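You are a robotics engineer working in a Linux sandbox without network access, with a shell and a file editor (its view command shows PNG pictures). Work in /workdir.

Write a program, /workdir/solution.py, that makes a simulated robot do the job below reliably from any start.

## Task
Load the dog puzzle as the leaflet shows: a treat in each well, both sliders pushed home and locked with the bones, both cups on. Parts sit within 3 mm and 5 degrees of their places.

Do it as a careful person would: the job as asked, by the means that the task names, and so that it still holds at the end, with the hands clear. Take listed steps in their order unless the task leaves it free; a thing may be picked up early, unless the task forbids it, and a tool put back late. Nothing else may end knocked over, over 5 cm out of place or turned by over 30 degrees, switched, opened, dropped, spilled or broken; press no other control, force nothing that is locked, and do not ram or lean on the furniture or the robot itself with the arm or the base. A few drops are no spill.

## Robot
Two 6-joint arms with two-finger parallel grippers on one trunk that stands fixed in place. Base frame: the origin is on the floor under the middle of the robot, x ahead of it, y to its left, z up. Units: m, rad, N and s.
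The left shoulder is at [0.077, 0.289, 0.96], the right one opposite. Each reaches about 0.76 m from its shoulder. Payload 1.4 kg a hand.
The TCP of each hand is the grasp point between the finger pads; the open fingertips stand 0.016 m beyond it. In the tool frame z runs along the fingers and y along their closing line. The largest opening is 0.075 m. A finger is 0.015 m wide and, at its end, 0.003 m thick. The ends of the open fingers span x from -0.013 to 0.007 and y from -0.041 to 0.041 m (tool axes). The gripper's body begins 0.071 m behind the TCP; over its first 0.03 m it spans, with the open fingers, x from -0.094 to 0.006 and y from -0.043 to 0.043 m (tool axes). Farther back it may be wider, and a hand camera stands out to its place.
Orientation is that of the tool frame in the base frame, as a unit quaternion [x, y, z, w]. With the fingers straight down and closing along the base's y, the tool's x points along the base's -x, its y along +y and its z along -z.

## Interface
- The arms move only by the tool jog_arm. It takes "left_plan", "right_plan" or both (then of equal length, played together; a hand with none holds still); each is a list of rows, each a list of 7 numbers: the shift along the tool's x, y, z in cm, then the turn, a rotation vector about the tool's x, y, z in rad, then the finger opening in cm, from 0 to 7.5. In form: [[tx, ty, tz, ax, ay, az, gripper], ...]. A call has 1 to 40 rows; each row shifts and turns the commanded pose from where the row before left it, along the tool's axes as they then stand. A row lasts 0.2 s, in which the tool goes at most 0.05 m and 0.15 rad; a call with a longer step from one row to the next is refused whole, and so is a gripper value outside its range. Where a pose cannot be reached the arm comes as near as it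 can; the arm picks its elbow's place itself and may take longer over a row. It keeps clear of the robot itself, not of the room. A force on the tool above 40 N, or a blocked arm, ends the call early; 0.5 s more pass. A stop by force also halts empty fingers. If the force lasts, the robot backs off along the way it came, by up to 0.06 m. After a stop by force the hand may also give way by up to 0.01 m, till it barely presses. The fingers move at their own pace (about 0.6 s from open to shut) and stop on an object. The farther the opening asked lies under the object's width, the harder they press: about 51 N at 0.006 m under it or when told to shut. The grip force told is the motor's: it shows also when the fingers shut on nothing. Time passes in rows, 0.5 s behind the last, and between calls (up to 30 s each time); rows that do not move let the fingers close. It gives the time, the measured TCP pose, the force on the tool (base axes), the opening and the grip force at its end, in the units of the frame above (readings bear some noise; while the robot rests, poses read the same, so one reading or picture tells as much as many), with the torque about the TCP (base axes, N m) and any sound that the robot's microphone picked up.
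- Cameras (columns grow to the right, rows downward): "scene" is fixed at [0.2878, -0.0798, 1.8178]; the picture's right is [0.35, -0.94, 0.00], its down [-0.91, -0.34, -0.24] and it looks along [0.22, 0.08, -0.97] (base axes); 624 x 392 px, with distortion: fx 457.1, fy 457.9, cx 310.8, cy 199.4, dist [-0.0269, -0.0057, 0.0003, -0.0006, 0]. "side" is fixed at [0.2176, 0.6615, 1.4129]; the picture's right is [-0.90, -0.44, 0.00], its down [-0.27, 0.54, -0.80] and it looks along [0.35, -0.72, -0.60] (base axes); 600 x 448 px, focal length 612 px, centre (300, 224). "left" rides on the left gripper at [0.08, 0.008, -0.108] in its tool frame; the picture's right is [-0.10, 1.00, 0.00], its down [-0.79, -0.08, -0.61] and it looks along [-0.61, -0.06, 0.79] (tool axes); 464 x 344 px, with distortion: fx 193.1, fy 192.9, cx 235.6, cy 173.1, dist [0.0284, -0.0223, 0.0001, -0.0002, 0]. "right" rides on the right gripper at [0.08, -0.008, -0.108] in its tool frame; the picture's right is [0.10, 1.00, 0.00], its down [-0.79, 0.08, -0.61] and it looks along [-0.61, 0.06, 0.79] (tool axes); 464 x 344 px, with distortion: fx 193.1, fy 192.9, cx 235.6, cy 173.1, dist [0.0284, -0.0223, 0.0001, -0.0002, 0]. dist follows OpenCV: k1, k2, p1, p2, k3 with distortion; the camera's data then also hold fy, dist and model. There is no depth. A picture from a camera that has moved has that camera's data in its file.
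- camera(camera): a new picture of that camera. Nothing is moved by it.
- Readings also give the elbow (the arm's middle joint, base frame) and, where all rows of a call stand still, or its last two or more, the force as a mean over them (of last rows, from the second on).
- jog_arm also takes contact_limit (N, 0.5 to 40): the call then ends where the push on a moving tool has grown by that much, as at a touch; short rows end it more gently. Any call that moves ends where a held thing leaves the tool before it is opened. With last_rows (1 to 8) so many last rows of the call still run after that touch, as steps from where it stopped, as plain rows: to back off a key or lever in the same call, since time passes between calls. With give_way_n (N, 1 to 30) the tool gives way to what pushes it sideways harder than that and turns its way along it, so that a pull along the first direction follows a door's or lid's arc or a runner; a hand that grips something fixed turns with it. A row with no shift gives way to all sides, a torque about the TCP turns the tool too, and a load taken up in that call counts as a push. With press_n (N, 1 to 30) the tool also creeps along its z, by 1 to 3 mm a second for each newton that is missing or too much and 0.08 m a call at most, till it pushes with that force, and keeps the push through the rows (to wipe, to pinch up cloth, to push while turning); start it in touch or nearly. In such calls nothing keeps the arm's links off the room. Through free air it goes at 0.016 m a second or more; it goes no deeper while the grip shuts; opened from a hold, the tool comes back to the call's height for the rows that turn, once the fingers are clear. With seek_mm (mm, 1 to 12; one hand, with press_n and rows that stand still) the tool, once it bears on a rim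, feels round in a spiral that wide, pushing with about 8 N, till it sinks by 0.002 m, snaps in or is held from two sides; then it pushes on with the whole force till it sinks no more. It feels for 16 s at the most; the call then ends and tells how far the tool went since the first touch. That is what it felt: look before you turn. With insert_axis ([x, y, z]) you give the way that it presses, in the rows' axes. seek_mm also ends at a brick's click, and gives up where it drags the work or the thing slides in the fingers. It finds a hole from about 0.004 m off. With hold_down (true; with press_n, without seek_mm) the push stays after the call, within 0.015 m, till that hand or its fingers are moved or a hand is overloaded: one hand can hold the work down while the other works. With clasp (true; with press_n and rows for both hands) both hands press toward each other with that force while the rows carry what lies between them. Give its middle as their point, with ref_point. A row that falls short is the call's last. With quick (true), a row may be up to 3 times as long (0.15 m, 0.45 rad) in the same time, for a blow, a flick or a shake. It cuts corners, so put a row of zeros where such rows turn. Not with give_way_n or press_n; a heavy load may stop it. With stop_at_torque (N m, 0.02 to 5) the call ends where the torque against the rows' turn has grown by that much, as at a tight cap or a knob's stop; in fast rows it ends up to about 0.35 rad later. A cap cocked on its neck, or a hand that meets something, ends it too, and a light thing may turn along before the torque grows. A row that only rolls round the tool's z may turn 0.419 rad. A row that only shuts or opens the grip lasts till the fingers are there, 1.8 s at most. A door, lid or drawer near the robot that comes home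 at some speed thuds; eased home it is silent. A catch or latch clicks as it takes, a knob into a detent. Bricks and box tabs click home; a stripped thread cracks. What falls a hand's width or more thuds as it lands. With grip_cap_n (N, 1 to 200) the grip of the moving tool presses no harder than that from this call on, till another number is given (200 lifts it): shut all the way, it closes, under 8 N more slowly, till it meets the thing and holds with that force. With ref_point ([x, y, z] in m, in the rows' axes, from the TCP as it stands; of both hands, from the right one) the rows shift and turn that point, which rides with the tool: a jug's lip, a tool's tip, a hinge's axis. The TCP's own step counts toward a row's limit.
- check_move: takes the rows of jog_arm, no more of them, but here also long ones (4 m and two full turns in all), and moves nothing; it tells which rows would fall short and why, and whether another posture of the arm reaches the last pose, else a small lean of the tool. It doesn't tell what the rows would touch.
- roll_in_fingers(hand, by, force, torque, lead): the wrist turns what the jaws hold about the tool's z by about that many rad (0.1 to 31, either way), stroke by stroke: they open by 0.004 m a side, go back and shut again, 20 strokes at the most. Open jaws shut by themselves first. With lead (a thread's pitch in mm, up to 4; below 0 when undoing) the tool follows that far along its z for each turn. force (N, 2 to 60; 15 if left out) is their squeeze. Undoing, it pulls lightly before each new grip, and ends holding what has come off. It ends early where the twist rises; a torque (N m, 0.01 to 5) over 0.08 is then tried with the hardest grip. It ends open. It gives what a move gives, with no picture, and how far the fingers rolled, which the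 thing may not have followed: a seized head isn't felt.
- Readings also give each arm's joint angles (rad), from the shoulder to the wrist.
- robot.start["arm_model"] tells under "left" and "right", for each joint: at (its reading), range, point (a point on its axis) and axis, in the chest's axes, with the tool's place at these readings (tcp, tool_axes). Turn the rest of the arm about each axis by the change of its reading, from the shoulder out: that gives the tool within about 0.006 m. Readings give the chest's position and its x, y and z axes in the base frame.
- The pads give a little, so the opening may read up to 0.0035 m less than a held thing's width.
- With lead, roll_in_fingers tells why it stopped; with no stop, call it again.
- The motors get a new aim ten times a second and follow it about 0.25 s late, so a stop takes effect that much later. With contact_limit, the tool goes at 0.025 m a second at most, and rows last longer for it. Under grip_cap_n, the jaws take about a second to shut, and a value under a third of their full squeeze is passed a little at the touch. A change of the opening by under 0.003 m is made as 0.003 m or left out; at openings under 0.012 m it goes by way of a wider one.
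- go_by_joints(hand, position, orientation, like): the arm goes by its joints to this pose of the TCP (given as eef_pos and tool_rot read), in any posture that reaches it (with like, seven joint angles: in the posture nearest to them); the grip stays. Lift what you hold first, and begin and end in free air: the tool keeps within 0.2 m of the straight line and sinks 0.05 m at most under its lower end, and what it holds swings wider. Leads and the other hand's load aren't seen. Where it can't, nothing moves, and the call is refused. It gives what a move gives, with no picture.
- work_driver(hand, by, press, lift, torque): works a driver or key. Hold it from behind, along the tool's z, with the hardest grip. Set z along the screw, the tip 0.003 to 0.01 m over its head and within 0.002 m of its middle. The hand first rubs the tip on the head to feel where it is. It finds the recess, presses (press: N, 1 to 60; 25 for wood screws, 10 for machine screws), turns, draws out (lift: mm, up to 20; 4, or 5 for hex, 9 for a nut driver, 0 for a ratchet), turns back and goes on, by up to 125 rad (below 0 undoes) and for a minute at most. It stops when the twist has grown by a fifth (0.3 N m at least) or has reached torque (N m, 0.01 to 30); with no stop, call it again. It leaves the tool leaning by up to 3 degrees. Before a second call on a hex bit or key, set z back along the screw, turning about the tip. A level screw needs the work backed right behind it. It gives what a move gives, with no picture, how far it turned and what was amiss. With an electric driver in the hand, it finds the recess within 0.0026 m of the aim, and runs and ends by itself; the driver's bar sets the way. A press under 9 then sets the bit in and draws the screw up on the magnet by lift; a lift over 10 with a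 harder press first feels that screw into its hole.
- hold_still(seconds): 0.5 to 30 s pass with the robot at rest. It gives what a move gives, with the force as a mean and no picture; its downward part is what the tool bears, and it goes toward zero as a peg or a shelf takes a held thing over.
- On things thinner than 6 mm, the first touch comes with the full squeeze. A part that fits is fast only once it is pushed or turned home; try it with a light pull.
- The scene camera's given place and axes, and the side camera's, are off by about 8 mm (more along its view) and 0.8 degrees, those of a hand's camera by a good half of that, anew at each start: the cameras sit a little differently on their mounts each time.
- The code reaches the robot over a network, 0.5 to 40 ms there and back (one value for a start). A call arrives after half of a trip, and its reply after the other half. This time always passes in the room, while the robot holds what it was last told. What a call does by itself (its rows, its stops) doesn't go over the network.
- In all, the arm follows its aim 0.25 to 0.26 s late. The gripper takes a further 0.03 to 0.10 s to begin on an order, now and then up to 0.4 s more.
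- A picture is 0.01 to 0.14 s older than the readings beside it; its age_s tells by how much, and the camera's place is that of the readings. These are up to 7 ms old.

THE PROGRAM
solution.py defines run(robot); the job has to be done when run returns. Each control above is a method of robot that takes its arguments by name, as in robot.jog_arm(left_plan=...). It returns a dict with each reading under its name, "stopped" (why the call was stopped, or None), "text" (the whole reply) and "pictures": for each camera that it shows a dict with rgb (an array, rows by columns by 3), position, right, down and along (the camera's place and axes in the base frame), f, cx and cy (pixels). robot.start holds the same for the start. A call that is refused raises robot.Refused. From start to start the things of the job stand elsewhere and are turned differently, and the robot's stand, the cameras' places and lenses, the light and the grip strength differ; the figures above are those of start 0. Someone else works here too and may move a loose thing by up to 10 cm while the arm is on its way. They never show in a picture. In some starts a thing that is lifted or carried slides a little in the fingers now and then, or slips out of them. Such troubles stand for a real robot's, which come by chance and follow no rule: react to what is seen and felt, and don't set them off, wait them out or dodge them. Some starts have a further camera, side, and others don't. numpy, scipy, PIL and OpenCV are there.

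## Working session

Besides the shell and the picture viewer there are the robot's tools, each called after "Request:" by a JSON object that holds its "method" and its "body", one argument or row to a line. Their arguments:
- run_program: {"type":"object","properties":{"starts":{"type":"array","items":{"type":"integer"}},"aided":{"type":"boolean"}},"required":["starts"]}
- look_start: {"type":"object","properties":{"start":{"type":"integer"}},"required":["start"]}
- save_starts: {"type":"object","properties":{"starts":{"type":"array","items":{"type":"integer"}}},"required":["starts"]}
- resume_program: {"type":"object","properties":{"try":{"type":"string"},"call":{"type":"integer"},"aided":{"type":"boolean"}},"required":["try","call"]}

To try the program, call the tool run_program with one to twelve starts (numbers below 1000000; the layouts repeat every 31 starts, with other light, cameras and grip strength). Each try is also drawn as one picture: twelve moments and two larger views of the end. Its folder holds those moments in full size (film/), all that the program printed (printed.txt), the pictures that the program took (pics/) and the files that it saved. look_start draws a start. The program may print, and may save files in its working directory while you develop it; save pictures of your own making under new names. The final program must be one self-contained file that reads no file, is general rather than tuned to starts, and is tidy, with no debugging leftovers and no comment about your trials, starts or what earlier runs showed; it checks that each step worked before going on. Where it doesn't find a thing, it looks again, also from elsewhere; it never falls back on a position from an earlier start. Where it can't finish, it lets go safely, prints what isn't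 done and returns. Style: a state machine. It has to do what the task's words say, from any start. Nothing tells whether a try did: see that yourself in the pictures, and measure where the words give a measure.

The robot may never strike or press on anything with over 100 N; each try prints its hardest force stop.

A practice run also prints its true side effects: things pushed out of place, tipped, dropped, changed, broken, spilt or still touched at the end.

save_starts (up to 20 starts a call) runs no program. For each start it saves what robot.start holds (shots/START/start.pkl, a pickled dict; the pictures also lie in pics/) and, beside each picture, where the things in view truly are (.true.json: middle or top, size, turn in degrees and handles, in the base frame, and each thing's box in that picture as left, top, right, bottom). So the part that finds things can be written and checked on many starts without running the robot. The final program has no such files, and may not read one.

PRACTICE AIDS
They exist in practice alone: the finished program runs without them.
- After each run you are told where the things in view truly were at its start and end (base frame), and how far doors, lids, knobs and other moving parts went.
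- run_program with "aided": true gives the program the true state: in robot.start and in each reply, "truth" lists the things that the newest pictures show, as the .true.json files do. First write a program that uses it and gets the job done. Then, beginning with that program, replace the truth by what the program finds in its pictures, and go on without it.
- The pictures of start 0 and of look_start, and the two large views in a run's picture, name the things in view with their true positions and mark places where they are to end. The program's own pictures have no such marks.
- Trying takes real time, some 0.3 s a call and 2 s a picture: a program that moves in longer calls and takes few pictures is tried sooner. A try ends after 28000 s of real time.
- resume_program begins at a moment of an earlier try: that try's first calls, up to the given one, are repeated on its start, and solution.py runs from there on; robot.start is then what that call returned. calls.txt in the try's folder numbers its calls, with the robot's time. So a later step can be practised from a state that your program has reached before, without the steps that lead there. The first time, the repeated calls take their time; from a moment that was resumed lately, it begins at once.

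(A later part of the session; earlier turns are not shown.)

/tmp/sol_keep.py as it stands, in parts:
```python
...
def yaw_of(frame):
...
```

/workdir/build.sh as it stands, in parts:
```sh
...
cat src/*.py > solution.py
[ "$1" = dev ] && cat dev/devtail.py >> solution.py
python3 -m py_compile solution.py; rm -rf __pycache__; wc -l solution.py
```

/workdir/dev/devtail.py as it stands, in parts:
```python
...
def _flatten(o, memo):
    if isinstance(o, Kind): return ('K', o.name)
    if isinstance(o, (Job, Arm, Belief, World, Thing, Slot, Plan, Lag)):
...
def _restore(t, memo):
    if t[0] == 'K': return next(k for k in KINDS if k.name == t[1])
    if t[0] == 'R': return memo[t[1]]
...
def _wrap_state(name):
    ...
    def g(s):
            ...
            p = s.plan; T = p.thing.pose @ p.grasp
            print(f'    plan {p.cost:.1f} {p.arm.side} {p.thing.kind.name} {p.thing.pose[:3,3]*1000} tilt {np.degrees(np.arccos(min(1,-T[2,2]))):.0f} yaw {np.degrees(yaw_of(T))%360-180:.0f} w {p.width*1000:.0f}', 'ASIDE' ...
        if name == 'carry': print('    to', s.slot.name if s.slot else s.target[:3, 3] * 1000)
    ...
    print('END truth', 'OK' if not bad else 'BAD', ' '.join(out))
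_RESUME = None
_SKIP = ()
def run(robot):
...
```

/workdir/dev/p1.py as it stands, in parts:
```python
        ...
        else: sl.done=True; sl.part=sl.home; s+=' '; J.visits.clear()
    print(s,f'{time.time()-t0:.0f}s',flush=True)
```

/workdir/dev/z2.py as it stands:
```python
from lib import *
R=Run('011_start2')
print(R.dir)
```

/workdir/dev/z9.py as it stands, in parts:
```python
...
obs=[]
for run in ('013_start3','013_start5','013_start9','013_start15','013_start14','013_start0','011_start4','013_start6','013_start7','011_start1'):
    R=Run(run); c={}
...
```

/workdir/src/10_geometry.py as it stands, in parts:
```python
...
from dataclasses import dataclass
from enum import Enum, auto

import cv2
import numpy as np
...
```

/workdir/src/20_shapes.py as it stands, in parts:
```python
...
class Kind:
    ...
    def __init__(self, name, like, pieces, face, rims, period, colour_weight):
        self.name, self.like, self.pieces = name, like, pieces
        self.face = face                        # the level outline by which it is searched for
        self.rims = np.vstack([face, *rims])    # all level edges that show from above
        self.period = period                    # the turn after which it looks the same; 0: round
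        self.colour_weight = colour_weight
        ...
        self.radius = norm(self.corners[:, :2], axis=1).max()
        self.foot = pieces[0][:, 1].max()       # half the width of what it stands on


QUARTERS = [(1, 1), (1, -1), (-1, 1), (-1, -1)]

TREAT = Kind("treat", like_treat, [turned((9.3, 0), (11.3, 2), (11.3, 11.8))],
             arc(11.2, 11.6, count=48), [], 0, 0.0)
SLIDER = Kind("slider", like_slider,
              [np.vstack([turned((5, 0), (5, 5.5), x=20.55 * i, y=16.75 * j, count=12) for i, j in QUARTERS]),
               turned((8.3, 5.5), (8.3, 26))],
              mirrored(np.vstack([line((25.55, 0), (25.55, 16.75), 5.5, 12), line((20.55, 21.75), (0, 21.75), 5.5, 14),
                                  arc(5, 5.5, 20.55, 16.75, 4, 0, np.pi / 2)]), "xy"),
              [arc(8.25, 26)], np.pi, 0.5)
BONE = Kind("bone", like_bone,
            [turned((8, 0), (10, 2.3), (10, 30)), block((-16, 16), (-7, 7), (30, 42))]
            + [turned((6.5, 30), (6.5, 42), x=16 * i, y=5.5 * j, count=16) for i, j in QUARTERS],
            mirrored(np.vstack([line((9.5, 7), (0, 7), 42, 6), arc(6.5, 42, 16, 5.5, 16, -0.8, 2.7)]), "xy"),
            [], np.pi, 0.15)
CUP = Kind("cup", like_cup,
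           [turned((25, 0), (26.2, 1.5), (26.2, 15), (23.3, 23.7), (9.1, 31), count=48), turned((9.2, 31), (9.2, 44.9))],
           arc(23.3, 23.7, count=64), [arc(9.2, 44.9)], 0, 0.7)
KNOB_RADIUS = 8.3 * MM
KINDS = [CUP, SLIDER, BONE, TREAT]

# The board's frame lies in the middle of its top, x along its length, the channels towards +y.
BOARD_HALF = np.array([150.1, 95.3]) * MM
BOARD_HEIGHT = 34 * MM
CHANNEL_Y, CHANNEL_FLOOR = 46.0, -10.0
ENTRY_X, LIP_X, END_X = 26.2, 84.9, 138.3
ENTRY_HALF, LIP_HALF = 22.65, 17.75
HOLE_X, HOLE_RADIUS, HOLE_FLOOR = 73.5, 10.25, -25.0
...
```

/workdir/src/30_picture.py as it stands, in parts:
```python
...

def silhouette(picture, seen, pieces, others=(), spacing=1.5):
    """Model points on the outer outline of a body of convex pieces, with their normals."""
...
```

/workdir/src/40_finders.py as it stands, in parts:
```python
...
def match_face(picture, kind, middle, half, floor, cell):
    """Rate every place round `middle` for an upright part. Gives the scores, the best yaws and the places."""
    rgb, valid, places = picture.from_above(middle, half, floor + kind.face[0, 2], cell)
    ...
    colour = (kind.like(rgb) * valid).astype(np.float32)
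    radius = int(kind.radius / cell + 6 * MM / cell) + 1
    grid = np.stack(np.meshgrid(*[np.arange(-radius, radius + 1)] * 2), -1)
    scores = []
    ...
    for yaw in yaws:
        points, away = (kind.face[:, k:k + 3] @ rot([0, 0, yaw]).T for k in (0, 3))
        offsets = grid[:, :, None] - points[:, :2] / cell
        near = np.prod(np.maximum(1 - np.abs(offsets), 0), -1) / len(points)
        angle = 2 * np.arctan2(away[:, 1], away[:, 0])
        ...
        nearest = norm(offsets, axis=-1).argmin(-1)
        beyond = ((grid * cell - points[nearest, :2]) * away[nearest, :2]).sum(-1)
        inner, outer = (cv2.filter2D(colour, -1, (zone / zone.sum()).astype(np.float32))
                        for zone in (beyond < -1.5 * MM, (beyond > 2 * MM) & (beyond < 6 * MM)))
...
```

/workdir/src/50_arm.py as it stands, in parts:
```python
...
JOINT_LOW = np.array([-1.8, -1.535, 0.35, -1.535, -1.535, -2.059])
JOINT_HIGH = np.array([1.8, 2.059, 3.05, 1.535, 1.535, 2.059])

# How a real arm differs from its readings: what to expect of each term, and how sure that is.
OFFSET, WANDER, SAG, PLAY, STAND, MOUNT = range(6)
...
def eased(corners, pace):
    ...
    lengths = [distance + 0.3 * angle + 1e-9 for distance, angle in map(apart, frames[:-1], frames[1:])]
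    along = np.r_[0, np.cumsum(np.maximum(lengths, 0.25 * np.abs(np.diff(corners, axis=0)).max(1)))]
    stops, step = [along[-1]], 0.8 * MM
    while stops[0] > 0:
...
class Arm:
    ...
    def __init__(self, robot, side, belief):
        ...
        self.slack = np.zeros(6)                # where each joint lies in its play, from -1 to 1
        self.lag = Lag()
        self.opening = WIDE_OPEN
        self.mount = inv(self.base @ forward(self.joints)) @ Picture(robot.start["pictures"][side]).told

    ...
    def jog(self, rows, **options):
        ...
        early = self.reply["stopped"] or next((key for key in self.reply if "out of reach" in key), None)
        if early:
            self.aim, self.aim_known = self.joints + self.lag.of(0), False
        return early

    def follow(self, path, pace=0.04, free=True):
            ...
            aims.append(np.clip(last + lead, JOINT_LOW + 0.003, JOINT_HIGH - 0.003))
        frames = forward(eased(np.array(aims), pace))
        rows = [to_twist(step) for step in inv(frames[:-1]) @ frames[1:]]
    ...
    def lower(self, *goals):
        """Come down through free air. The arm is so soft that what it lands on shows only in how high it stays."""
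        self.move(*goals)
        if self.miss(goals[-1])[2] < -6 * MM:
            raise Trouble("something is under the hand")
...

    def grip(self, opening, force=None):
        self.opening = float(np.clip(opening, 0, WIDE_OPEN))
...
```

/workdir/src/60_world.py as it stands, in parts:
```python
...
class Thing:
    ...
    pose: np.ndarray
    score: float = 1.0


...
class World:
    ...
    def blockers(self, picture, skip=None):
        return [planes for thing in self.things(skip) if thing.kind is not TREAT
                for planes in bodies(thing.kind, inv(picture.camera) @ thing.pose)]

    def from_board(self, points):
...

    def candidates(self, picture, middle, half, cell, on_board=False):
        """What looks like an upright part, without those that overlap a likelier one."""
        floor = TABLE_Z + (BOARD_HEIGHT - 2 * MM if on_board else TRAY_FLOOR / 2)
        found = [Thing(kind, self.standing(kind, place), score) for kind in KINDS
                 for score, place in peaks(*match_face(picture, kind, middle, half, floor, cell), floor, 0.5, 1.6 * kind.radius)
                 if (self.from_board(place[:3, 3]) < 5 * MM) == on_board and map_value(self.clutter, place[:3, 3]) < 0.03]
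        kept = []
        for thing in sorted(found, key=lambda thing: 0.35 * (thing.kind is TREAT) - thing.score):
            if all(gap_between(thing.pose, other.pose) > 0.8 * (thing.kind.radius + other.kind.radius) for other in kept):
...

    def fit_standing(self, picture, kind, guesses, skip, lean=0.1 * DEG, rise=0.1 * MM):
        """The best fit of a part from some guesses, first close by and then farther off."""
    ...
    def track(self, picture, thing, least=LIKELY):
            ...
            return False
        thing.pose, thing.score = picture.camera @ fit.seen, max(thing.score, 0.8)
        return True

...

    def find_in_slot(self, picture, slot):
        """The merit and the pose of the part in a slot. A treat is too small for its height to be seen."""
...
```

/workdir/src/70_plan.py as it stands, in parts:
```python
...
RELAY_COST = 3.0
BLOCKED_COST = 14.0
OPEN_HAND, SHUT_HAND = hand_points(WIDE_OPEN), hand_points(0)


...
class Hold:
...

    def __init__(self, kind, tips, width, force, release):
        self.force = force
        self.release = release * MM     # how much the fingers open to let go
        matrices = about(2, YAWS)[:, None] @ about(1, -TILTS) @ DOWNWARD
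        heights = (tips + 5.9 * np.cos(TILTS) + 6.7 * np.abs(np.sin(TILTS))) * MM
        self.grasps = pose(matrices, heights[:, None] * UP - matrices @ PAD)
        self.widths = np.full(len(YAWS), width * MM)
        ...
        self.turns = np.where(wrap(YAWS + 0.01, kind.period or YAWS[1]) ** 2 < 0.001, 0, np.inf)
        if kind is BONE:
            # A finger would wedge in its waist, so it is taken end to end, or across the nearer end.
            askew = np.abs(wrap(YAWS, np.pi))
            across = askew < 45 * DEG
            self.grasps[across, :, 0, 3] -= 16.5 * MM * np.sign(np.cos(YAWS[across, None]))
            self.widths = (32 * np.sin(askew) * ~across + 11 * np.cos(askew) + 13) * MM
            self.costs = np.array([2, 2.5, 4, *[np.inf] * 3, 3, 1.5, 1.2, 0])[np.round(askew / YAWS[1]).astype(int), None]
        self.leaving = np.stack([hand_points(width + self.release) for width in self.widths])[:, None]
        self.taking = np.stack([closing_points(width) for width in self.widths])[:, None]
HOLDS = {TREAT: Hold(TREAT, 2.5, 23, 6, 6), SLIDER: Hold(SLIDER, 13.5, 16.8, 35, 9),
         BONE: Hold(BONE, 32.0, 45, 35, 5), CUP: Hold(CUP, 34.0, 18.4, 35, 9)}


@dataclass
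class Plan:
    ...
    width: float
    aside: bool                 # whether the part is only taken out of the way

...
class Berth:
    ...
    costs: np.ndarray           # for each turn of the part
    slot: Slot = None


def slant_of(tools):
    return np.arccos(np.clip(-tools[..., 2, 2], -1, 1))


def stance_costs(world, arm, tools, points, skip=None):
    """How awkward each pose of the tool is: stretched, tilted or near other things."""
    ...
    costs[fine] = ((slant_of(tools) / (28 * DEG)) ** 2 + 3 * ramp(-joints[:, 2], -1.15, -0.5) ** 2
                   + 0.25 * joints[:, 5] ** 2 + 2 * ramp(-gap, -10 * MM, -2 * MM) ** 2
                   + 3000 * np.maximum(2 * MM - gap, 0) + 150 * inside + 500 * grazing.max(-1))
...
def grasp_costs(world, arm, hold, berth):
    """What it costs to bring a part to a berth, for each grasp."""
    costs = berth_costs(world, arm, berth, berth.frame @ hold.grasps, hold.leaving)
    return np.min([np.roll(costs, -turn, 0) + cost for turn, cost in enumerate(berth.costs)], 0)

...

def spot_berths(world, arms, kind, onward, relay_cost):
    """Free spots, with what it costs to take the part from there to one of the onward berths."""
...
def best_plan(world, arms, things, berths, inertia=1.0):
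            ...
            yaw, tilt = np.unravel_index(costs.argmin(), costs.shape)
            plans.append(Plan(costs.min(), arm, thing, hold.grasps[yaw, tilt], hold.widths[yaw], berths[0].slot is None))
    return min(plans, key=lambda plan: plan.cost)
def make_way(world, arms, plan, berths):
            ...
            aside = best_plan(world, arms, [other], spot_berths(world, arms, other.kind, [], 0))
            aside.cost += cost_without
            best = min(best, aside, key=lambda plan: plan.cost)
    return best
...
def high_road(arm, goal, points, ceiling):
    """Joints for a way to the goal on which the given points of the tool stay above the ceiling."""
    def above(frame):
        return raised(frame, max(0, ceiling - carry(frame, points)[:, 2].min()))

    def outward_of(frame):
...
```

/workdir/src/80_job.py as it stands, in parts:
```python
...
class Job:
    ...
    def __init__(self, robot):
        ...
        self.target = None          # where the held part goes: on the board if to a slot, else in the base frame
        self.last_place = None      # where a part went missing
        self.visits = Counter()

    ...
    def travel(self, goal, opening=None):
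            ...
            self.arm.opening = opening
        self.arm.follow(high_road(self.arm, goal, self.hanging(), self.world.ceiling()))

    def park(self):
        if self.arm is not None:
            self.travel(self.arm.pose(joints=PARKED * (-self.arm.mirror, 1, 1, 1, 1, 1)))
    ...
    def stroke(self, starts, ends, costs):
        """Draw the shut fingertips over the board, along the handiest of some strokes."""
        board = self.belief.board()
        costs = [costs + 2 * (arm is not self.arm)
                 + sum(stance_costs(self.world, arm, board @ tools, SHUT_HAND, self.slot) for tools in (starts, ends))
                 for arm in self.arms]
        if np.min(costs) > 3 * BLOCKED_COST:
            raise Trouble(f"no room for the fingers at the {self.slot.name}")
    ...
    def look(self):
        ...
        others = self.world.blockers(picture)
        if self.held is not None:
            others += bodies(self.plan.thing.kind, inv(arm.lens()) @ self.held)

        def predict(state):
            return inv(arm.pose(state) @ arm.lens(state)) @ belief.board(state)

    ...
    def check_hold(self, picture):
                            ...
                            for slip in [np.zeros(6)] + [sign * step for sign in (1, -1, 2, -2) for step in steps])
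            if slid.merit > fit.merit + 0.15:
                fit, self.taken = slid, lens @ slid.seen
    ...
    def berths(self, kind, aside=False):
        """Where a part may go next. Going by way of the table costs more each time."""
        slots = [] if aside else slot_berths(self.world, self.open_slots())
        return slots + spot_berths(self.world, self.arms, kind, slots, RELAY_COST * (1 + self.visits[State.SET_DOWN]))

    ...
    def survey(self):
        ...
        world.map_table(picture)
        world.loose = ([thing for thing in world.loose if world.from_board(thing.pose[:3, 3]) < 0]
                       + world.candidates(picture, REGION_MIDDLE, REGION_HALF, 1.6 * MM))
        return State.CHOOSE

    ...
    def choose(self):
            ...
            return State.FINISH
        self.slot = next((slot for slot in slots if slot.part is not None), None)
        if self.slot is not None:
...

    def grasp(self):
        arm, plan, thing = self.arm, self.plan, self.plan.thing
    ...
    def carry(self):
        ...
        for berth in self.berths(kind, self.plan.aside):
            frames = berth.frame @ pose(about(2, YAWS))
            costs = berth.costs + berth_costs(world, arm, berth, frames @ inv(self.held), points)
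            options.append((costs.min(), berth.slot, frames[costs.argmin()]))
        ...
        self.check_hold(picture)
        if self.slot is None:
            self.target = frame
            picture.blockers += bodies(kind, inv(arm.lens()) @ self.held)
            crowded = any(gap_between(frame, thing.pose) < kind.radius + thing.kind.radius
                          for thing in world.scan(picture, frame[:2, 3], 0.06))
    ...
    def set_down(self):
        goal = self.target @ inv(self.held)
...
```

```bash
cd /workdir && cp -r src bak/src_017 && cd dev && cat > /tmp/e1.py <<'E'
from ed import *
# ---- shapes
sub('20','''        self.name, self.like, self.pieces = name, like, pieces
''','''        self.name, self.like, self.pieces = name, like, pieces
        self.part = self                        # the same part upright
        self.own = np.eye(4)                    # the frame of that part in this one
''')
sub('20','''        self.foot = pieces[0][:, 1].max()       # half the width of what it stands on

''','''        self.foot = pieces[0][:, 1].max()       # half the width of what it stands on

    def face_seen(self, yaw, ray):
        """The face's points and outward directions in the plane, for a part so turned and seen along a ray."""
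        return (self.face[:, k:k + 2] @ about(2, yaw)[:2, :2].T for k in (0, 3))


class Fallen(Kind):
    """A part that has toppled towards +x, after a turn about its own axis. This frame is level all the same."""

    def __init__(self, part, turn, tilt, handle, width, ways_up, becomes=None):
        own = pose(about(1, tilt * DEG) @ about(2, turn * DEG))
        x, _, z = carry(own, part.corners).T
        own = shift(-(x.min() + x.max()) / 2, 0, -z.min()) @ own
        super().__init__(f"fallen {part.name}", part.like, [carry(own, piece) for piece in part.pieces],
                         arc(10, np.ptp(z) / 2 / MM), [], 2 * np.pi, min(part.colour_weight, 0.5))
        self.part, self.own, self.rims, self.foot = part, own, self.rims[:0], 0.7 * self.radius
        self.handle, self.width = carry(own, np.multiply(handle, MM)), width    # where it is gripped along y
        self.ways_up = np.multiply(ways_up, DEG)    # turns back after which it comes to rest as `becomes`, best first
        self.becomes = becomes or part

    def face_seen(self, yaw, ray):
        def shadow(points):
            points = points @ about(2, yaw).T
            return (points[:, :2] - ray[:2] * (points[:, 2:] - self.face[0, 2]) / ray[2]) / MM

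        points, normals = contour(self.pieces, shadow, 2.5)
        return shadow(points) * MM, normals

''')
sub('20','''KINDS = [CUP, SLIDER, BONE, TREAT]
''','''KINDS = [CUP, SLIDER, BONE, TREAT]
BONE_ON_SIDE = Fallen(BONE, 90, 86, (0, 0, 36), 45, (84, 79, 75))
FALLEN = [BONE_ON_SIDE, Fallen(BONE, 0, 66, (-16.5, 0, 36), 24, (66, 61, 56)),
          Fallen(BONE, 90, 180, (0, 0, 13), 20, (80, 70, 60), BONE_ON_SIDE),
          Fallen(CUP, 0, 124, (0, 0, 10), 52.4, (100, 92, 84)), Fallen(TREAT, 0, 90, (0, 0, 9), 22.6, (75, 65, 55)),
          Fallen(SLIDER, 0, 130, (-8, 0, 3), 43.5, (95, 85, 75)), Fallen(SLIDER, 90, 123, (0, 6, 3), 51, (95, 85, 75))]
''')
# ---- picture
s=open('src/30_picture.py').read(); i=s.index('def silhouette(')
open('src/30_picture.py','w').write(s[:i]+'''def silhouette(picture, seen, pieces, others=()):
    """Model points that show on the outer outline of a body, with their normals in the picture."""
    points, normals = contour(pieces, lambda points: picture.project(carry(seen, points)), 1.5)
    free = picture.shows(carry(seen, points), others)
    return points[free], normals[free]
''')
open('src/10_geometry.py','a').write('''

def contour(pieces, project, spacing):
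    """Points on the outer outline that a body of convex pieces has under a projection, with their normals there."""
    hulls = []
    for piece in pieces:
        pixels = project(piece)
        order = cv2.convexHull(pixels.astype(np.float32), returnPoints=False).ravel()
        order = np.r_[order, order[0]]
        sides = np.diff(pixels[order], axis=0)
        normals = unit(np.c_[sides[:, 1], -sides[:, 0]])
        lines = np.c_[normals, -(normals * pixels[order[:-1]]).sum(1)]
        length = np.r_[0, np.cumsum(norm(sides, axis=1))]
        at = np.linspace(0, length[-1], int(np.clip(length[-1] / spacing, 4, 400)), endpoint=False)
        side = np.searchsorted(length, at, "right") - 1
        share = ((at - length[side]) / (length[side + 1] - length[side]))[:, None]
        hulls.append((piece[order[side]] * (1 - share) + piece[order[side + 1]] * share, normals[side], lines))
    kept = []
    for points, normals, own in hulls:
        beyond, free = project(points) + normals, np.ones(len(points), bool)
        for _, _, lines in hulls:
            if lines is not own:
                free &= ~inside_hull(lines, beyond, 0.3)
        kept.append(np.c_[points, normals][free])
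    kept = np.vstack(kept)
    return kept[:, :3], kept[:, 3:]
''')
# ---- finders
sub('40','"""Rate every place round `middle` for an upright part. Gives','"""Rate every place round `middle` for a part. Gives')
sub('40','''    radius = int(kind.radius / cell + 6 * MM / cell) + 1
''','''    if colour.sum() * cell ** 2 < 0.5 * kind.foot ** 2:
        return 0 * colour, 0 * colour, places
    ray = places.mean((0, 1)) - picture.camera[:3, 3]
    radius = int(kind.radius / cell + 6 * MM / cell) + 1
''')
sub('40','''        points, away = (kind.face[:, k:k + 3] @ rot([0, 0, yaw]).T for k in (0, 3))
        offsets = grid[:, :, None] - points[:, :2] / cell
''','''        points, away = kind.face_seen(yaw, ray)
        offsets = grid[:, :, None] - points / cell
''')
sub('40','points[nearest, :2]) * away[nearest, :2])','points[nearest]) * away[nearest])')
sub('40','(zone / zone.sum())','(zone / max(zone.sum(), 1))')
# ---- arm
sub('50','''    along = np.r_[0, np.cumsum(np.maximum(lengths, 0.25 * np.abs(np.diff(corners, axis=0)).max(1)))]
''','''    turns = np.abs(np.diff(corners, axis=0))
    straightening = turns[:, 2] * ramp(-corners[1:, 2], -STRETCHED - 0.35, -STRETCHED) * pace / 0.04
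    along = np.r_[0, np.cumsum(np.max([lengths, 0.25 * turns.max(1), straightening], 0))]
''')
sub('50','''2.059, 3.05, 1.535, 1.535, 2.059])
''','''2.059, 3.05, 1.535, 1.535, 2.059])
STRETCHED = 1.0     # with its elbow straighter than this, an arm is moved slowly and given time to come to rest
''')
sub('50','''        self.lag = Lag()
''','''        self.lag = Lag()
        self.top_pace = 0.04                    # the longest row
''')
sub('50','''        frames = forward(eased(np.array(aims), pace))''','''        frames = forward(eased(np.array(aims), min(pace, self.top_pace)))''')
sub('50','''            if early:
                raise Trouble(early)
''','''            if early:
                self.top_pace = max(self.top_pace * (0.6 if "blocked" in early else 1), 0.012)
                raise Trouble(early)
''')
sub('50','''        self.move(*goals)
        if self.miss''','''        if not self.reaches(goals[-1], 0.02):
            raise Trouble("the place is out of reach")
        self.move(*goals)
        if self.miss''')
sub('50','''    def grip(self,''','''    def rest(self):
        self.take(self.robot.hold_still(seconds=1.0))

    def grip(self,''')
# ---- world
sub('60','''    score: float = 1.0
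''','''    score: float = 1.0          # of its match from above
    merit: float = 0.0          # of its last fit in a hand's picture
''')
sub('60','''        return [planes for thing in self.things(skip) if thing.kind is not TREAT
''','''        return [planes for thing in self.things(skip)
                if thing.kind is not TREAT and not (isinstance(skip, Thing) and overlap(skip, thing))
''')
sub('60','''    def candidates(self, picture, middle, half, cell, on_board=False):
        """What looks like an upright part, without those that overlap a likelier one."""
        floor = TABLE_Z + (BOARD_HEIGHT - 2 * MM if on_board else TRAY_FLOOR / 2)
        found = [Thing(kind, self.standing(kind, place), score) for kind in KINDS
                 for score, place in peaks(*match_face(picture, kind, middle, half, floor, cell), floor, 0.5, 1.6 * kind.radius)
                 if (self.from_board(place[:3, 3]) < 5 * MM) == on_board and map_value(self.clutter, place[:3, 3]) < 0.03]
        kept = []
''','''    def matches(self, picture, kinds, middle, half, cell, on_board, least):
        floor = TABLE_Z + (BOARD_HEIGHT - 2 * MM if on_board else TRAY_FLOOR / 2)
        return [Thing(kind, self.standing(kind, place), score) for kind in kinds
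                for score, place in peaks(*match_face(picture, kind, middle, half, floor, cell), floor, least, 1.6 * kind.radius)
                if (self.from_board(place[:3, 3]) < 5 * MM) == on_board and map_value(self.clutter, place[:3, 3]) < 0.03]

    def candidates(self, picture, middle, half, cell, on_board=False):
        """What looks like an upright part, without those that overlap a likelier one."""
        found, kept = self.matches(picture, KINDS, middle, half, cell, on_board, 0.5), []
''')
sub('60','''    def fit_standing(self''','''    def take_stock(self, picture):
        """List the loose parts anew from the scene camera's picture, but forget none that it fails to show."""
        kept = [old for old in self.loose if old.kind in FALLEN or self.from_board(old.pose[:3, 3]) < 0]
        found = [new for new in self.candidates(picture, REGION_MIDDLE, REGION_HALF, 1.6 * MM)
                 if not any(overlap(new, old) for old in kept)]
        unseen = [Thing(old.kind, old.pose, 0.5) for old in self.loose if not any(overlap(new, old) for new in kept + found)]
        self.loose = kept + found + unseen

    def fit_standing(self''')
sub('60','''        thing.pose, thing.score = picture.camera @ fit.seen, max(thing.score, 0.8)
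''','''        thing.pose, thing.score, thing.merit = picture.camera @ fit.seen, max(thing.score, 0.8), fit.merit
''')
sub('60','''    def find_in_slot(''','''    def scan_fallen(self, picture, part, middle):
        """Look for a toppled part close round a place. It displaces a known part only if it fits better."""
        kinds = [kind for kind in FALLEN if kind.part is part]
        beside = self.from_board(np.r_[middle, TABLE_Z])
        found = [thing for on_board, possible in ((False, beside > -0.04), (True, beside < 0.04)) if possible
                 for thing in self.matches(picture, kinds, middle, (0.06, 0.06), 1.6 * MM, on_board, 0.4)
                 if np.abs(thing.pose[:2, 3] - middle).max() < 0.035]
        for new in sorted(found, key=lambda thing: -thing.score)[:4]:
            if self.track(picture, new, 0.42) and all(old in self.loose and old.merit < new.merit - 0.1 * (old.kind is part)
                                                      for old in self.things() if overlap(new, old) and old.kind.part is part):
                self.loose = [old for old in self.loose if not overlap(new, old)] + [new]

    def find_in_slot(''')
# ---- plan
sub('70','''BLOCKED_COST = 14.0
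''','''BLOCKED_COST = 14.0
BEAM_X, BEAM_Z = 0.178, 0.885   # the robot's own stand lies behind and below these
''')
sub('70','''    def __init__(self, kind, tips, width, force, release):
        self.force = force
        self.release = release * MM     # how much the fingers open to let go
        matrices = about(2, YAWS)[:, None] @ about(1, -TILTS) @ DOWNWARD
        heights = (tips + 5.9 * np.cos(TILTS) + 6.7 * np.abs(np.sin(TILTS))) * MM
''','''    def __init__(self, kind, tips, width, force, release, tilts=TILTS):
        self.force = force
        self.release = release * MM     # how much the fingers open to let go
        matrices = about(2, YAWS)[:, None] @ about(1, -tilts) @ DOWNWARD
        heights = (tips + 5.9 * np.cos(tilts) + 6.7 * np.abs(np.sin(tilts))) * MM
''')
sub('70','''        if kind is BONE:
            # A finger would wedge in its waist, so it is taken end to end, or across the nearer end.
            askew = np.abs(wrap(YAWS, np.pi))
''','''        askew = np.abs(wrap(YAWS, np.pi))
        steps = np.round(askew / YAWS[1]).astype(int)
        if kind is BONE:
            # A finger would wedge in its waist, so it is taken end to end, or across the nearer end.
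''')
sub('70','''[np.round(askew / YAWS[1]).astype(int), None]
''','''[steps, None]
        if kind in FALLEN:
            # It is set up by its handle; lengthwise it can only be fetched.
            across = askew < 45 * DEG
            self.grasps[across, :, 0, 3] += kind.handle[0]
            self.grasps[across, :, 2, 3] += np.maximum(kind.handle[2] - heights, 0)
            self.widths = np.where(across, width * MM, np.ptp(kind.corners[:, 0])) + 4 * MM * (steps % 9 > 0)
            self.costs = np.array([0, 2, *[np.inf] * 6, 6, 4])[steps, None]
''')
sub('70','''CUP: Hold(CUP, 34.0, 18.4, 35, 9)}
''','''CUP: Hold(CUP, 34.0, 18.4, 35, 9)}
HOLDS.update({kind: Hold(kind, 2.5, kind.width, 6 if kind.part is TREAT else 20, 12, np.arange(-42, 55, 6) * DEG)
              for kind in FALLEN})
''')
sub('70','''    aside: bool                 # whether''','''    aside: bool = False         # whether''')
sub('70','''    slot: Slot = None

''','''    slot: Slot = None
    tipped: np.ndarray = None   # how a fallen part is turned up before it is let go

    def frames(self):
        """Where the part is let go, for each turn."""
        return self.frame @ pose(about(2, YAWS)) @ (np.eye(4) if self.tipped is None else self.tipped)

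''')
sub('70','''def stance_costs(''','''def intrusion(points):
    """How far forward some points would have to go to be clear of the robot's stand."""
    return (np.maximum(BEAM_X - points[..., 0], 0) * ramp(-points[..., 2], -BEAM_Z - 0.01, -BEAM_Z + 0.01)).max(-1)


def stance_costs(''')
sub('70','''                   + 0.25 * joints[:, 5] ** 2 + 2''','''                   + 0.25 * joints[:, 5] ** 2 + 8 * ramp(-arm.mirror * joints[:, 0], -1.4, -0.9) * 0
                   + 2''')
sub('70','''                   + 0.25 * joints[:, 5] ** 2 + 8 * ramp(-arm.mirror * joints[:, 0], -1.4, -0.9) * 0
                   + 2 * ramp(-gap, -10 * MM, -2 * MM) ** 2
''','''                   + 0.25 * joints[:, 5] ** 2 + 8 * ramp(arm.mirror * joints[:, 0], 0.9, 1.4)
                   + 2 * ramp(-gap, -10 * MM, -2 * MM) ** 2 + 3000 * intrusion(placed)
''')
sub('70','''    costs = berth_costs(world, arm, berth, berth.frame @ hold.grasps, hold.leaving)
''','''    if berth.tipped is not None:
        costs, square = np.full(hold.grasps.shape[:2], np.inf), hold.costs[:, 0] == 0
        tools = berth.frames()[:, None, None] @ hold.grasps[square]
        costs[square] = (stance_costs(world, arm, tools, hold.leaving[square]) + berth.costs[:, None, None]).min(0)
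        return costs
    costs = berth_costs(world, arm, berth, berth.frame @ hold.grasps, hold.leaving)
''')
sub('70','''def spot_berths(''','''def righting_berths(world, kind):
    """Free spots, on which a fallen part is let go so far turned up that it settles on its foot."""
    berths = []
    for rank, angle in enumerate(kind.ways_up):
        tipped = pose(about(1, -angle))
        corners = carry(tipped, kind.corners)
        height = max(-corners[:, 2].min(), 11.5 * MM - carry(tipped, kind.handle)[2])
        tipped = shift(-corners[:, 0].mean(), 0, height) @ tipped
        berths += [Berth(spot, np.full(len(YAWS), 2.0 * rank), tipped=tipped) for spot in free_spots(world, kind, 3)]
    return berths


def spot_berths(''')
sub('70','hold.widths[yaw], berths[0].slot is None))','hold.widths[yaw]))')
sub('70','''            aside.cost += cost_without
''','''            aside.cost, aside.aside = aside.cost + cost_without, True
''')
sub('70','''stay above the ceiling."""
    def above(frame):
        return raised(frame, max(0, ceiling - carry(frame, points)[:, 2].min()))
''','''stay above the ceiling and off the stand."""
    def above(frame):
        frame = raised(frame, max(0, ceiling - carry(frame, points)[:, 2].min()))
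        return shift(intrusion(carry(frame, points)), 0, 0) @ frame
''')
# ---- job
sub('80','''        self.last_place = None      # where a part went missing
''','''        self.clues = []             # parts that went missing, where they were last
''')
sub('80','''self.hanging(), self.world.ceiling()))
''','''self.hanging(), self.world.ceiling()))
        if self.arm.joints[2] < STRETCHED:
            self.arm.rest()
''')
sub('80','''            if slid.merit > fit.merit + 0.15:''','''            if slid.merit > fit.merit + 0.15 + 0.5 * apart(fit.seen, slid.seen)[1]:''')
sub('80','''        slots = [] if aside else slot_berths(self.world, self.open_slots())
        return slots + spot_berths(self.world, self.arms, kind, slots, RELAY_COST''','''        world = self.world
        goals = [] if aside else righting_berths(world, kind) if kind in FALLEN else slot_berths(world, self.open_slots())
        return goals + spot_berths(world, self.arms, kind, goals, RELAY_COST''')
sub('80','''        world.loose = ([thing for thing in world.loose if world.from_board(thing.pose[:3, 3]) < 0]
                       + world.candidates(picture, REGION_MIDDLE, REGION_HALF, 1.6 * MM))
''','''        world.take_stock(picture)
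''')
s=open('src/80_job.py').read(); a=s.index('        self.slot = next((slot for slot in slots if slot.part'); b=s.index('    def grasp(self)')
open('src/80_job.py','w').write(s[:a]+'''        things = [thing for thing in world.loose if thing.kind.part is slots[0].kind
                  and (thing.score >= 0.8 or all(gap_between(snag, thing.pose) > 0.025 for snag in world.snags))]
        for slot, thing in product(slots, things):
            part = inv(self.belief.board()) @ thing.pose
            if slot.part is None and thing.kind is slot.kind and gap_between(part, slot.entry) < 0.01 and slot.seats(part):
                slot.part = part
                world.loose.remove(thing)
        self.slot = next((slot for slot in slots if slot.part is not None), None)
        if self.slot is not None:
            return State.INSPECT
        if not things:
            return State.SEARCH if self.arm is None else State.SURVEY
        things = [thing for thing in things if thing.kind in FALLEN][:1] or things
        berths = self.berths(things[0].kind)
        self.plan = best_plan(world, self.arms, things, berths)
        if self.plan.cost > BLOCKED_COST:
            self.plan = make_way(world, self.arms, self.plan, berths)
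        return State.APPROACH if self.plan.cost < 4 * BLOCKED_COST else State.SEARCH

    def search(self):
        """Look for a missing part with the hands' cameras, from where it was last outwards."""
        world, part = self.world, self.open_slots()[0].kind
        clues = [thing.pose[:2, 3] for thing in self.clues[::-1] if thing.kind.part is part] or [REGION_MIDDLE]
        grid = list(product(np.arange(0.28, 0.75, 0.13), np.arange(-0.39, 0.45, 0.13)))

        def seen():
            return sum(thing.kind.part is part and thing.merit > 0 for thing in world.loose)

        known = seen()
        for place in sorted(clues + grid, key=lambda place: norm(np.subtract(clues, place), axis=1).min()):
            place = np.r_[place, TABLE_Z]
            picture = None if map_value(world.clutter, place) > 0.06 else self.look_at(place, 0.14, 0)
            if picture is None:
                continue
            for on_board in (False, True):
                world.scan(picture, place[:2], 0.09, on_board)
            for patch in sorted(product((-0.06, 0, 0.06), repeat=2), key=norm):
                if seen() <= known:
                    world.scan_fallen(picture, part, place[:2] + patch)
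            if seen() > known:
                self.clues.clear()
                return State.CHOOSE
        return State.SURVEY if self.visits[State.SEARCH] < 2 else State.FINISH

    def approach(self):
        """Go over the part and see that it is where and how it was, and what stands round it."""
        world, plan = self.world, self.plan
        self.use(plan.arm)
        expected = Thing(plan.thing.kind, plan.thing.pose)
        hover = self.over(expected.pose @ plan.grasp, 10 * MM)
        self.travel(hover, WIDE_OPEN)
        picture = self.look()
        same = [thing for thing in world.scan(picture, expected.pose[:2, 3], 0.08)
                if thing.kind is expected.kind and gap_between(thing.pose, expected.pose) < 0.03]
        if not same:
            self.clues.append(expected)
            world.snags.append(hover)
            world.loose = [thing for thing in world.loose if thing is not plan.thing]
        if all(thing.merit < 0.4 for thing in same):
            world.scan_fallen(picture, expected.kind.part, expected.pose[:2, 3])
        if not same or any(thing not in world.loose for thing in same):
            return State.SURVEY
        self.plan = best_plan(world, self.arms, same, self.berths(expected.kind, plan.aside), 5)
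        self.plan.aside = plan.aside
        distance, angle = apart(hover, self.over(self.plan.thing.pose @ self.plan.grasp, 10 * MM))
        if self.plan.cost > 4 * BLOCKED_COST:
            return State.CHOOSE
        return State.GRASP if self.plan.arm is self.arm and distance < 0.025 and angle < 25 * DEG else State.APPROACH

'''+s[b:])
sub('10','from enum import Enum, auto\n','from enum import Enum, auto\nfrom itertools import product\n')
sub('80','''            frames = berth.frame @ pose(about(2, YAWS))
''','''            frames = berth.frames()
''')
sub('80','''        board = self.belief.board()
        self.travel(self.over(frame @ inv(self.held)))
        picture = self.look()
        self.check_hold(picture)
''','''        board, held = self.belief.board(), self.held
        self.travel(self.over(frame @ inv(held)))
        picture = self.look()
        self.check_hold(picture)
        if apart(held, self.held)[1] > 6 * DEG:
            return State.CARRY
''')
sub('80','''        self.arm.move(raised(goal, 8 * MM))
''','''        self.arm.lower(raised(goal, 8 * MM))
''')
sub('80','''        self.last_place = thing.pose[:3, 3]
        if self.slot is None:
            thing.pose''','''        if self.slot is None:
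            if thing.kind in FALLEN and tilt_of(thing.pose) > 30 * DEG:
                thing.kind, thing.pose = thing.kind.becomes, thing.pose @ thing.kind.own @ inv(thing.kind.becomes.own)
            thing.pose''')
sub('80','''        slot.part = max(sightings, key=lambda sighting: sighting[0])[1] if sightings else None
        if slot.part is None:
            return State.SURVEY
''','''        if not sightings:
            self.clues.append(Thing(slot.kind, self.belief.board() @ slot.part))
            slot.part = None
            return State.SEARCH
        slot.part = max(sightings, key=lambda sighting: sighting[0])[1]
''')
sub('80','''        if self.held is not None:
            self.last_place, self.held = self.arm.pose()[:3, 3], None
        self.rise()
        return State.SURVEY
''','''        if self.held is None:
            self.rise()
            return State.SURVEY
        self.clues.append(Thing(self.plan.thing.kind, self.arm.pose() @ self.held))
        self.held = None
        return State.SEARCH if self.plan.thing.kind.part is self.open_slots()[0].kind else State.RECOVER
''')
E
python3 /tmp/e1.py 2>&1 | tail -3 || true; PYTHONPATH=/workdir/dev python3 /tmp/e1.py 2>&1 | tail -3; cd .. && ./build.sh dev && grep -n "last_place" src/*
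```

```text
  File "/tmp/e1.py", line 1, in <module>
    from ed import *
ModuleNotFoundError: No module named 'ed'
2189 solution.py
```

```bash
cd /workdir/dev && cat > f1.py <<'E'
from lib import *
for k in FALLEN:
    c=k.corners; low=c[c[:,2]<.0006]; print(k.name,'h %.1f r %.1f'%(k.height*1e3,k.radius*1e3),'contacts x',low[:,0].min()*1e3,low[:,0].max()*1e3,'handle',k.handle*1e3)
ims=[]
for run,(x,y) in (('011_start2',(.72,-.085)),('013_start0',(.321,.111))):
    R=Run(run); k0=next(s[0] for s in R.L['states'][::-1] if s[1]=='search')
    n=0
    for i in R.idx:
        if i<k0-6 or R.cam(i)=='scene': continue
        T=[t for t in R.calls[i][2].get('truth') or [] if 'bone' in t['name'] and t['tilt']>30]
        if not T: continue
        t=T[0]; p=R.pic(i); J=R.job_after(i); W=J.world; p.board=J.belief.board()
        for o in W.loose: o.merit=0
        c=np.array(t['centre']); d=p.camera[:3,3]-c
        if norm(d)>.3 or not p.shows(carry(inv(p.camera),c[None]))[0]: continue
        t0=time.time(); W.scan_fallen(p,BONE,c[:2]+np.random.uniform(-.025,.025,2)); F=[o for o in W.loose if o.kind in FALLEN]
        print(i,'dist %.2f slant %.0f'%(norm(d),np.degrees(np.arccos(unit(d)[2]))),[(FALLEN.index(o.kind),round(o.merit,2),((o.pose[:2,3]-c[:2])*1e3).round(),round(yaw_of(o.pose)/DEG),round(tilt_of(o.pose)/DEG)) for o in F],'%.1fs'%(time.time()-t0))
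        S=[p.project(carry(inv(p.camera)@o.pose,silhouette(p,inv(p.camera)@o.pose,o.kind.pieces)[0])) for o in F]
        ims.append(draw(p,S,p.project(carry(inv(p.camera),c)),45,200)); n+=1
        if n>=9: break
mont(ims,6)
E
python3 f1.py
```

```text
fallen bone h 24.5 r 30.9 contacts x -18.123420298234908 9.669941462809899 handle [14.83  0.   12.28]
fallen bone h 45.8 r 26.6 contacts x -16.12234809058018 14.391408908978082 handle [ 4.06  0.   37.95]
fallen bone h 42.0 r 23.4 contacts x -11.875104322621 11.875104322621 handle [-0.  0. 29.]
fallen cup h 53.5 r 30.5 contacts x -7.549956911806875 18.103886719307166 handle [-5.91  0.   27.11]
fallen treat h 22.5 r 12.7 contacts x -3.9 5.9 handle [ 3.1   0.   11.25]
fallen slider h 42.5 r 28.4 contacts x -16.556912403823464 10.355301878799292 handle [ 2.98  0.   27.24]
fallen slider h 39.2 r 30.6 contacts x -14.415951716822184 10.204050705724356 handle [-1.49  0.   24.49]
297 dist 0.21 slant 59 [] 1.3s
301 dist 0.28 slant 51 [(0, 0.75, array([-1., -2.]), -151, 0)] 1.2s
303 dist 0.29 slant 53 [(0, 0.84, array([-2., -2.]), -151, 0)] 1.5s
305 dist 0.27 slant 56 [(0, 0.75, array([-3., -1.]), -152, 0)] 2.0s
429 dist 0.29 slant 33 [(1, 0.89, array([-8.,  2.]), 139, 0)] 1.0s
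433 dist 0.29 slant 32 [(1, 0.81, array([-7.,  1.]), 139, 0)] 1.7s
435 dist 0.25 slant 8 [(1, 0.87, array([-7.,  2.]), 139, 0)] 1.4s
439 dist 0.27 slant 26 [(1, 0.82, array([-6.,  3.]), 139, 0)] 1.7s
```

View /workdir/v/a.png

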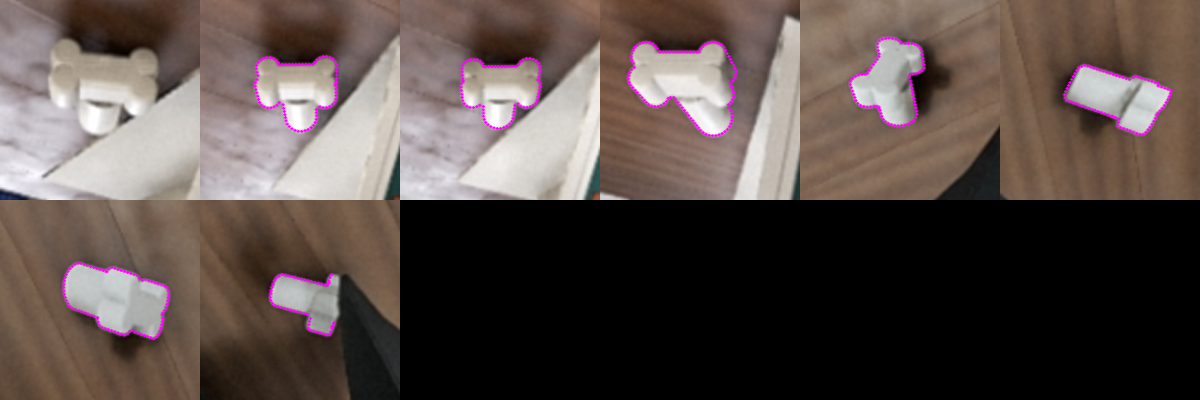

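```bash
cd /workdir && cd dev && cat > p2.py <<'E'
from lib import *
R=Run('014_start8'); rng=np.random.default_rng(int(sys.argv[1]))
k0=next(k for k,s in enumerate(R.L['states']) if s[1]=='choose')
for kind in FALLEN:
  for trial in range(3):
    J=R.job(k0); W=J.world; J.clues=[]
    W.loose=[o for o in W.loose if o.kind is not TREAT and o.score>.6]
    for sl in W.slots:
        if sl.kind is kind.part: break
        sl.done=True; sl.part=sl.home
    while True:
        P=W.standing(kind,flat(rng.uniform(.3,.7),rng.uniform(-.25,.2),0,rng.uniform(0,6.3)))
        if all(gap_between(P,o.pose)>.065 for o in W.loose) and abs(W.from_board(P[:3,3]))>.04: break
    th=Thing(kind,P); W.loose.append(th); s=f'{FALLEN.index(kind)} {P[:3,3]*1000} y{yaw_of(P)/DEG:.0f}: '; t0=time.time()
    while th.kind in FALLEN and len(s)<150:
        st=J.choose(); p=J.plan; G=p.thing.pose@p.grasp; k=p.thing.kind
        s+=f"{k.name[0]}{p.arm.side[0].upper()}{np.arcsin(-G[2,0])/DEG:.0f}w{p.width*1000:.0f}({p.cost:.0f})"
        if st is not State.APPROACH: s+='FAIL'; break
        W.loose.remove(p.thing); opts=[]
        for b in J.berths(k,p.aside):
            fr=b.frames(); c=b.costs+berth_costs(W,p.arm,b,fr@p.grasp,hand_points(p.width+HOLDS[k].release)); opts.append((c.min(),fr[c.argmin()]))
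        c,fr=min(opts,key=lambda o:o[0]); t=p.thing; s+=f'>{np.arcsin(-(fr@p.grasp)[2,0])/DEG:.0f}/tip{tilt_of(fr)/DEG:.0f} '
        t.pose=fr
        if tilt_of(fr)>.5: t.kind,t.pose=k.becomes,fr@k.own@inv(k.becomes.own)
        t.pose=W.standing(t.kind,t.pose); W.loose.append(t); J.visits[State.SET_DOWN]+=1
    print(s,f'{time.time()-t0:.0f}s',flush=True)
E
python3 p2.py 1
```

```text
0 [504.73 177.71 774.  ] y52: fL-0w45(10)>-0/tip0 fL-36w45(6)>48/tip84  5s
0 [ 679.46 -109.68  740.  ] y153: bR28w45(25)>28/tip0 fR48w49(25)>-35/tip84  7s
0 [631.08 -65.86 740.  ] y-162: fR36w45(6)>-48/tip84  3s
1 [311.02  89.08 740.  ] y-166: fL-0w24(7)>-0/tip0 fL30w24(4)>-36/tip66  6s
1 [431.89 104.79 774.  ] y109: fL36w24(4)>-30/tip66  4s
1 [ 381.38 -131.96  744.  ] y-89: fR36w24(4)>-30/tip66  3s
2 [684.66  76.16 740.  ] y-165: fL48w24(31)>-31/tip80 fR48w45(6)>-36/tip84  6s
2 [ 410.76 -177.71  744.  ] y-10: fR-18w20(7)>52/tip70 fL36w45(7)>-48/tip84  6s
2 [610.67  25.85 740.  ] y-29: fL36w20(12)>36/tip0 fR42w20(5)>-38/tip80 fR-0w45(15)>-0/tip0 fR42w45(5)>-42/tip84  13s
3 [315.84 -12.13 740.  ] y166: fR-0w52(12)>-0/tip0 fR48w52(8)>-44/tip92  5s
3 [324.94  38.6  740.  ] y-52: fR48w52(10)>-44/tip92  2s
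3 [ 376.53 -213.3   740.  ] y-51: fR-36w52(10)>48/tip84  2s
4 [644.51 144.44 740.  ] y170: fL36w23(6)>-29/tip65  3s
4 [ 409.62 -246.81  744.  ] y-127: fR24w23(12)>-31/tip55  3s
4 [657.89 -59.78 740.  ] y-147: fR42w23(5)>-33/tip75  3s
5 [309.8   53.06 740.  ] y-28: fR-24w44(9)>51/tip75  2s
5 [630.73 148.48 740.  ] y-122: fL30w42(18)>30/tip0 fR36w44(9)>-39/tip75  4s
5 [365.8  -81.18 740.  ] y114: fL54w44(8)>-41/tip95  2s
6 [ 302.33 -131.88  740.  ] y152: fR-0w51(11)>-0/tip0 fR48w51(8)>-37/tip85  4s
6 [646.93  34.46 740.  ] y-68: fR48w42(25)>48/tip0 fR-42w51(8)>43/tip85  5s
6 [ 698.46 -140.55  740.  ] y93: fR42w42(34)>42/tip0 fR-36w51(8)>49/tip85  6s
```

```bash
cd /workdir/dev && cat > /tmp/e2.py <<'E'
from ed import *
sub('dev/devtail.py','''_RESUME = None
''','''_DROP = {}
_carry = Job.carry
def _carry2(s):
    kind = s.plan.thing.kind; todo = _DROP.get(kind.name)
    if not todo or s.visits[State.SET_DOWN] or s.plan.aside or sum(sl.done for sl in s.world.slots) in _DROP.setdefault('at', []): return _carry(s)
    angle = todo.pop(0) * DEG; _DROP['at'].append(sum(sl.done for sl in s.world.slots)); arm = s.arm; opts = []
    axis = unit(inv(s.held)[:3, 1] * (1, 1, 0))
    for spot in free_spots(s.world, CUP, 3):
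        for h in np.arange(0.025, 0.13, 0.01):
            for sign in (1, -1):
                T = raised(spot, h) @ pose(about(2, YAWS)) @ pose(rot(sign * angle * axis)) @ shift(0, 0, -kind.height / 2) @ inv(s.held)
                c = stance_costs(s.world, arm, T, OPEN_HAND) + 300 * h; opts.append((c.min(), h, T[c.argmin()]))
    c, h, T = min(opts, key=lambda o: o[0]); print(f'    DROP {kind.name} cost {c:.0f} h {h:.3f}')
    if c > 100: return _carry(s)
    s.travel(s.over(T)); arm.move(T); arm.grip(WIDE_OPEN); arm.move(s.over(T, 0.01)); arm.grip(0); raise Trouble('dropped on purpose')
Job.carry = _carry2
_sf = World.scan_fallen
def _sf2(s, *a):
    b = list(s.loose); _sf(s, *a)
    for t in s.loose:
        if t not in b: print(f'    FALLEN {FALLEN.index(t.kind)} {t.pose[:3,3]*1000} yaw {yaw_of(t.pose)/DEG:.0f} m{t.merit:.2f}')
World.scan_fallen = _sf2
_RESUME = None
''')
sub('dev/devtail.py',"if isinstance(o, Kind): return ('K', o.name)","if isinstance(o, Kind): return ('K', FALLEN.index(o) if o in FALLEN else o.name)")
sub('dev/devtail.py',"if t[0] == 'K': return next(","if t[0] == 'K': return FALLEN[t[1]] if isinstance(t[1], int) else next(")
sub('dev/devtail.py',"tilt {np.degrees(np.arccos(min(1,-T[2,2]))):.0f}","tilt {np.degrees(np.arcsin(-T[2,0])):.0f}")
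sub('dev/sum.sh','inslot\\|MOVED','inslot\\|MOVED\\|FALLEN\\|DROP')
E
PYTHONPATH=. python3 /tmp/e2.py; cd .. && ./build.sh dev && echo "_DROP.update(treat=[85], slider=[110], bone=[50, 75], cup=[100])" >> solution.py
```

```text
2211 solution.py
```

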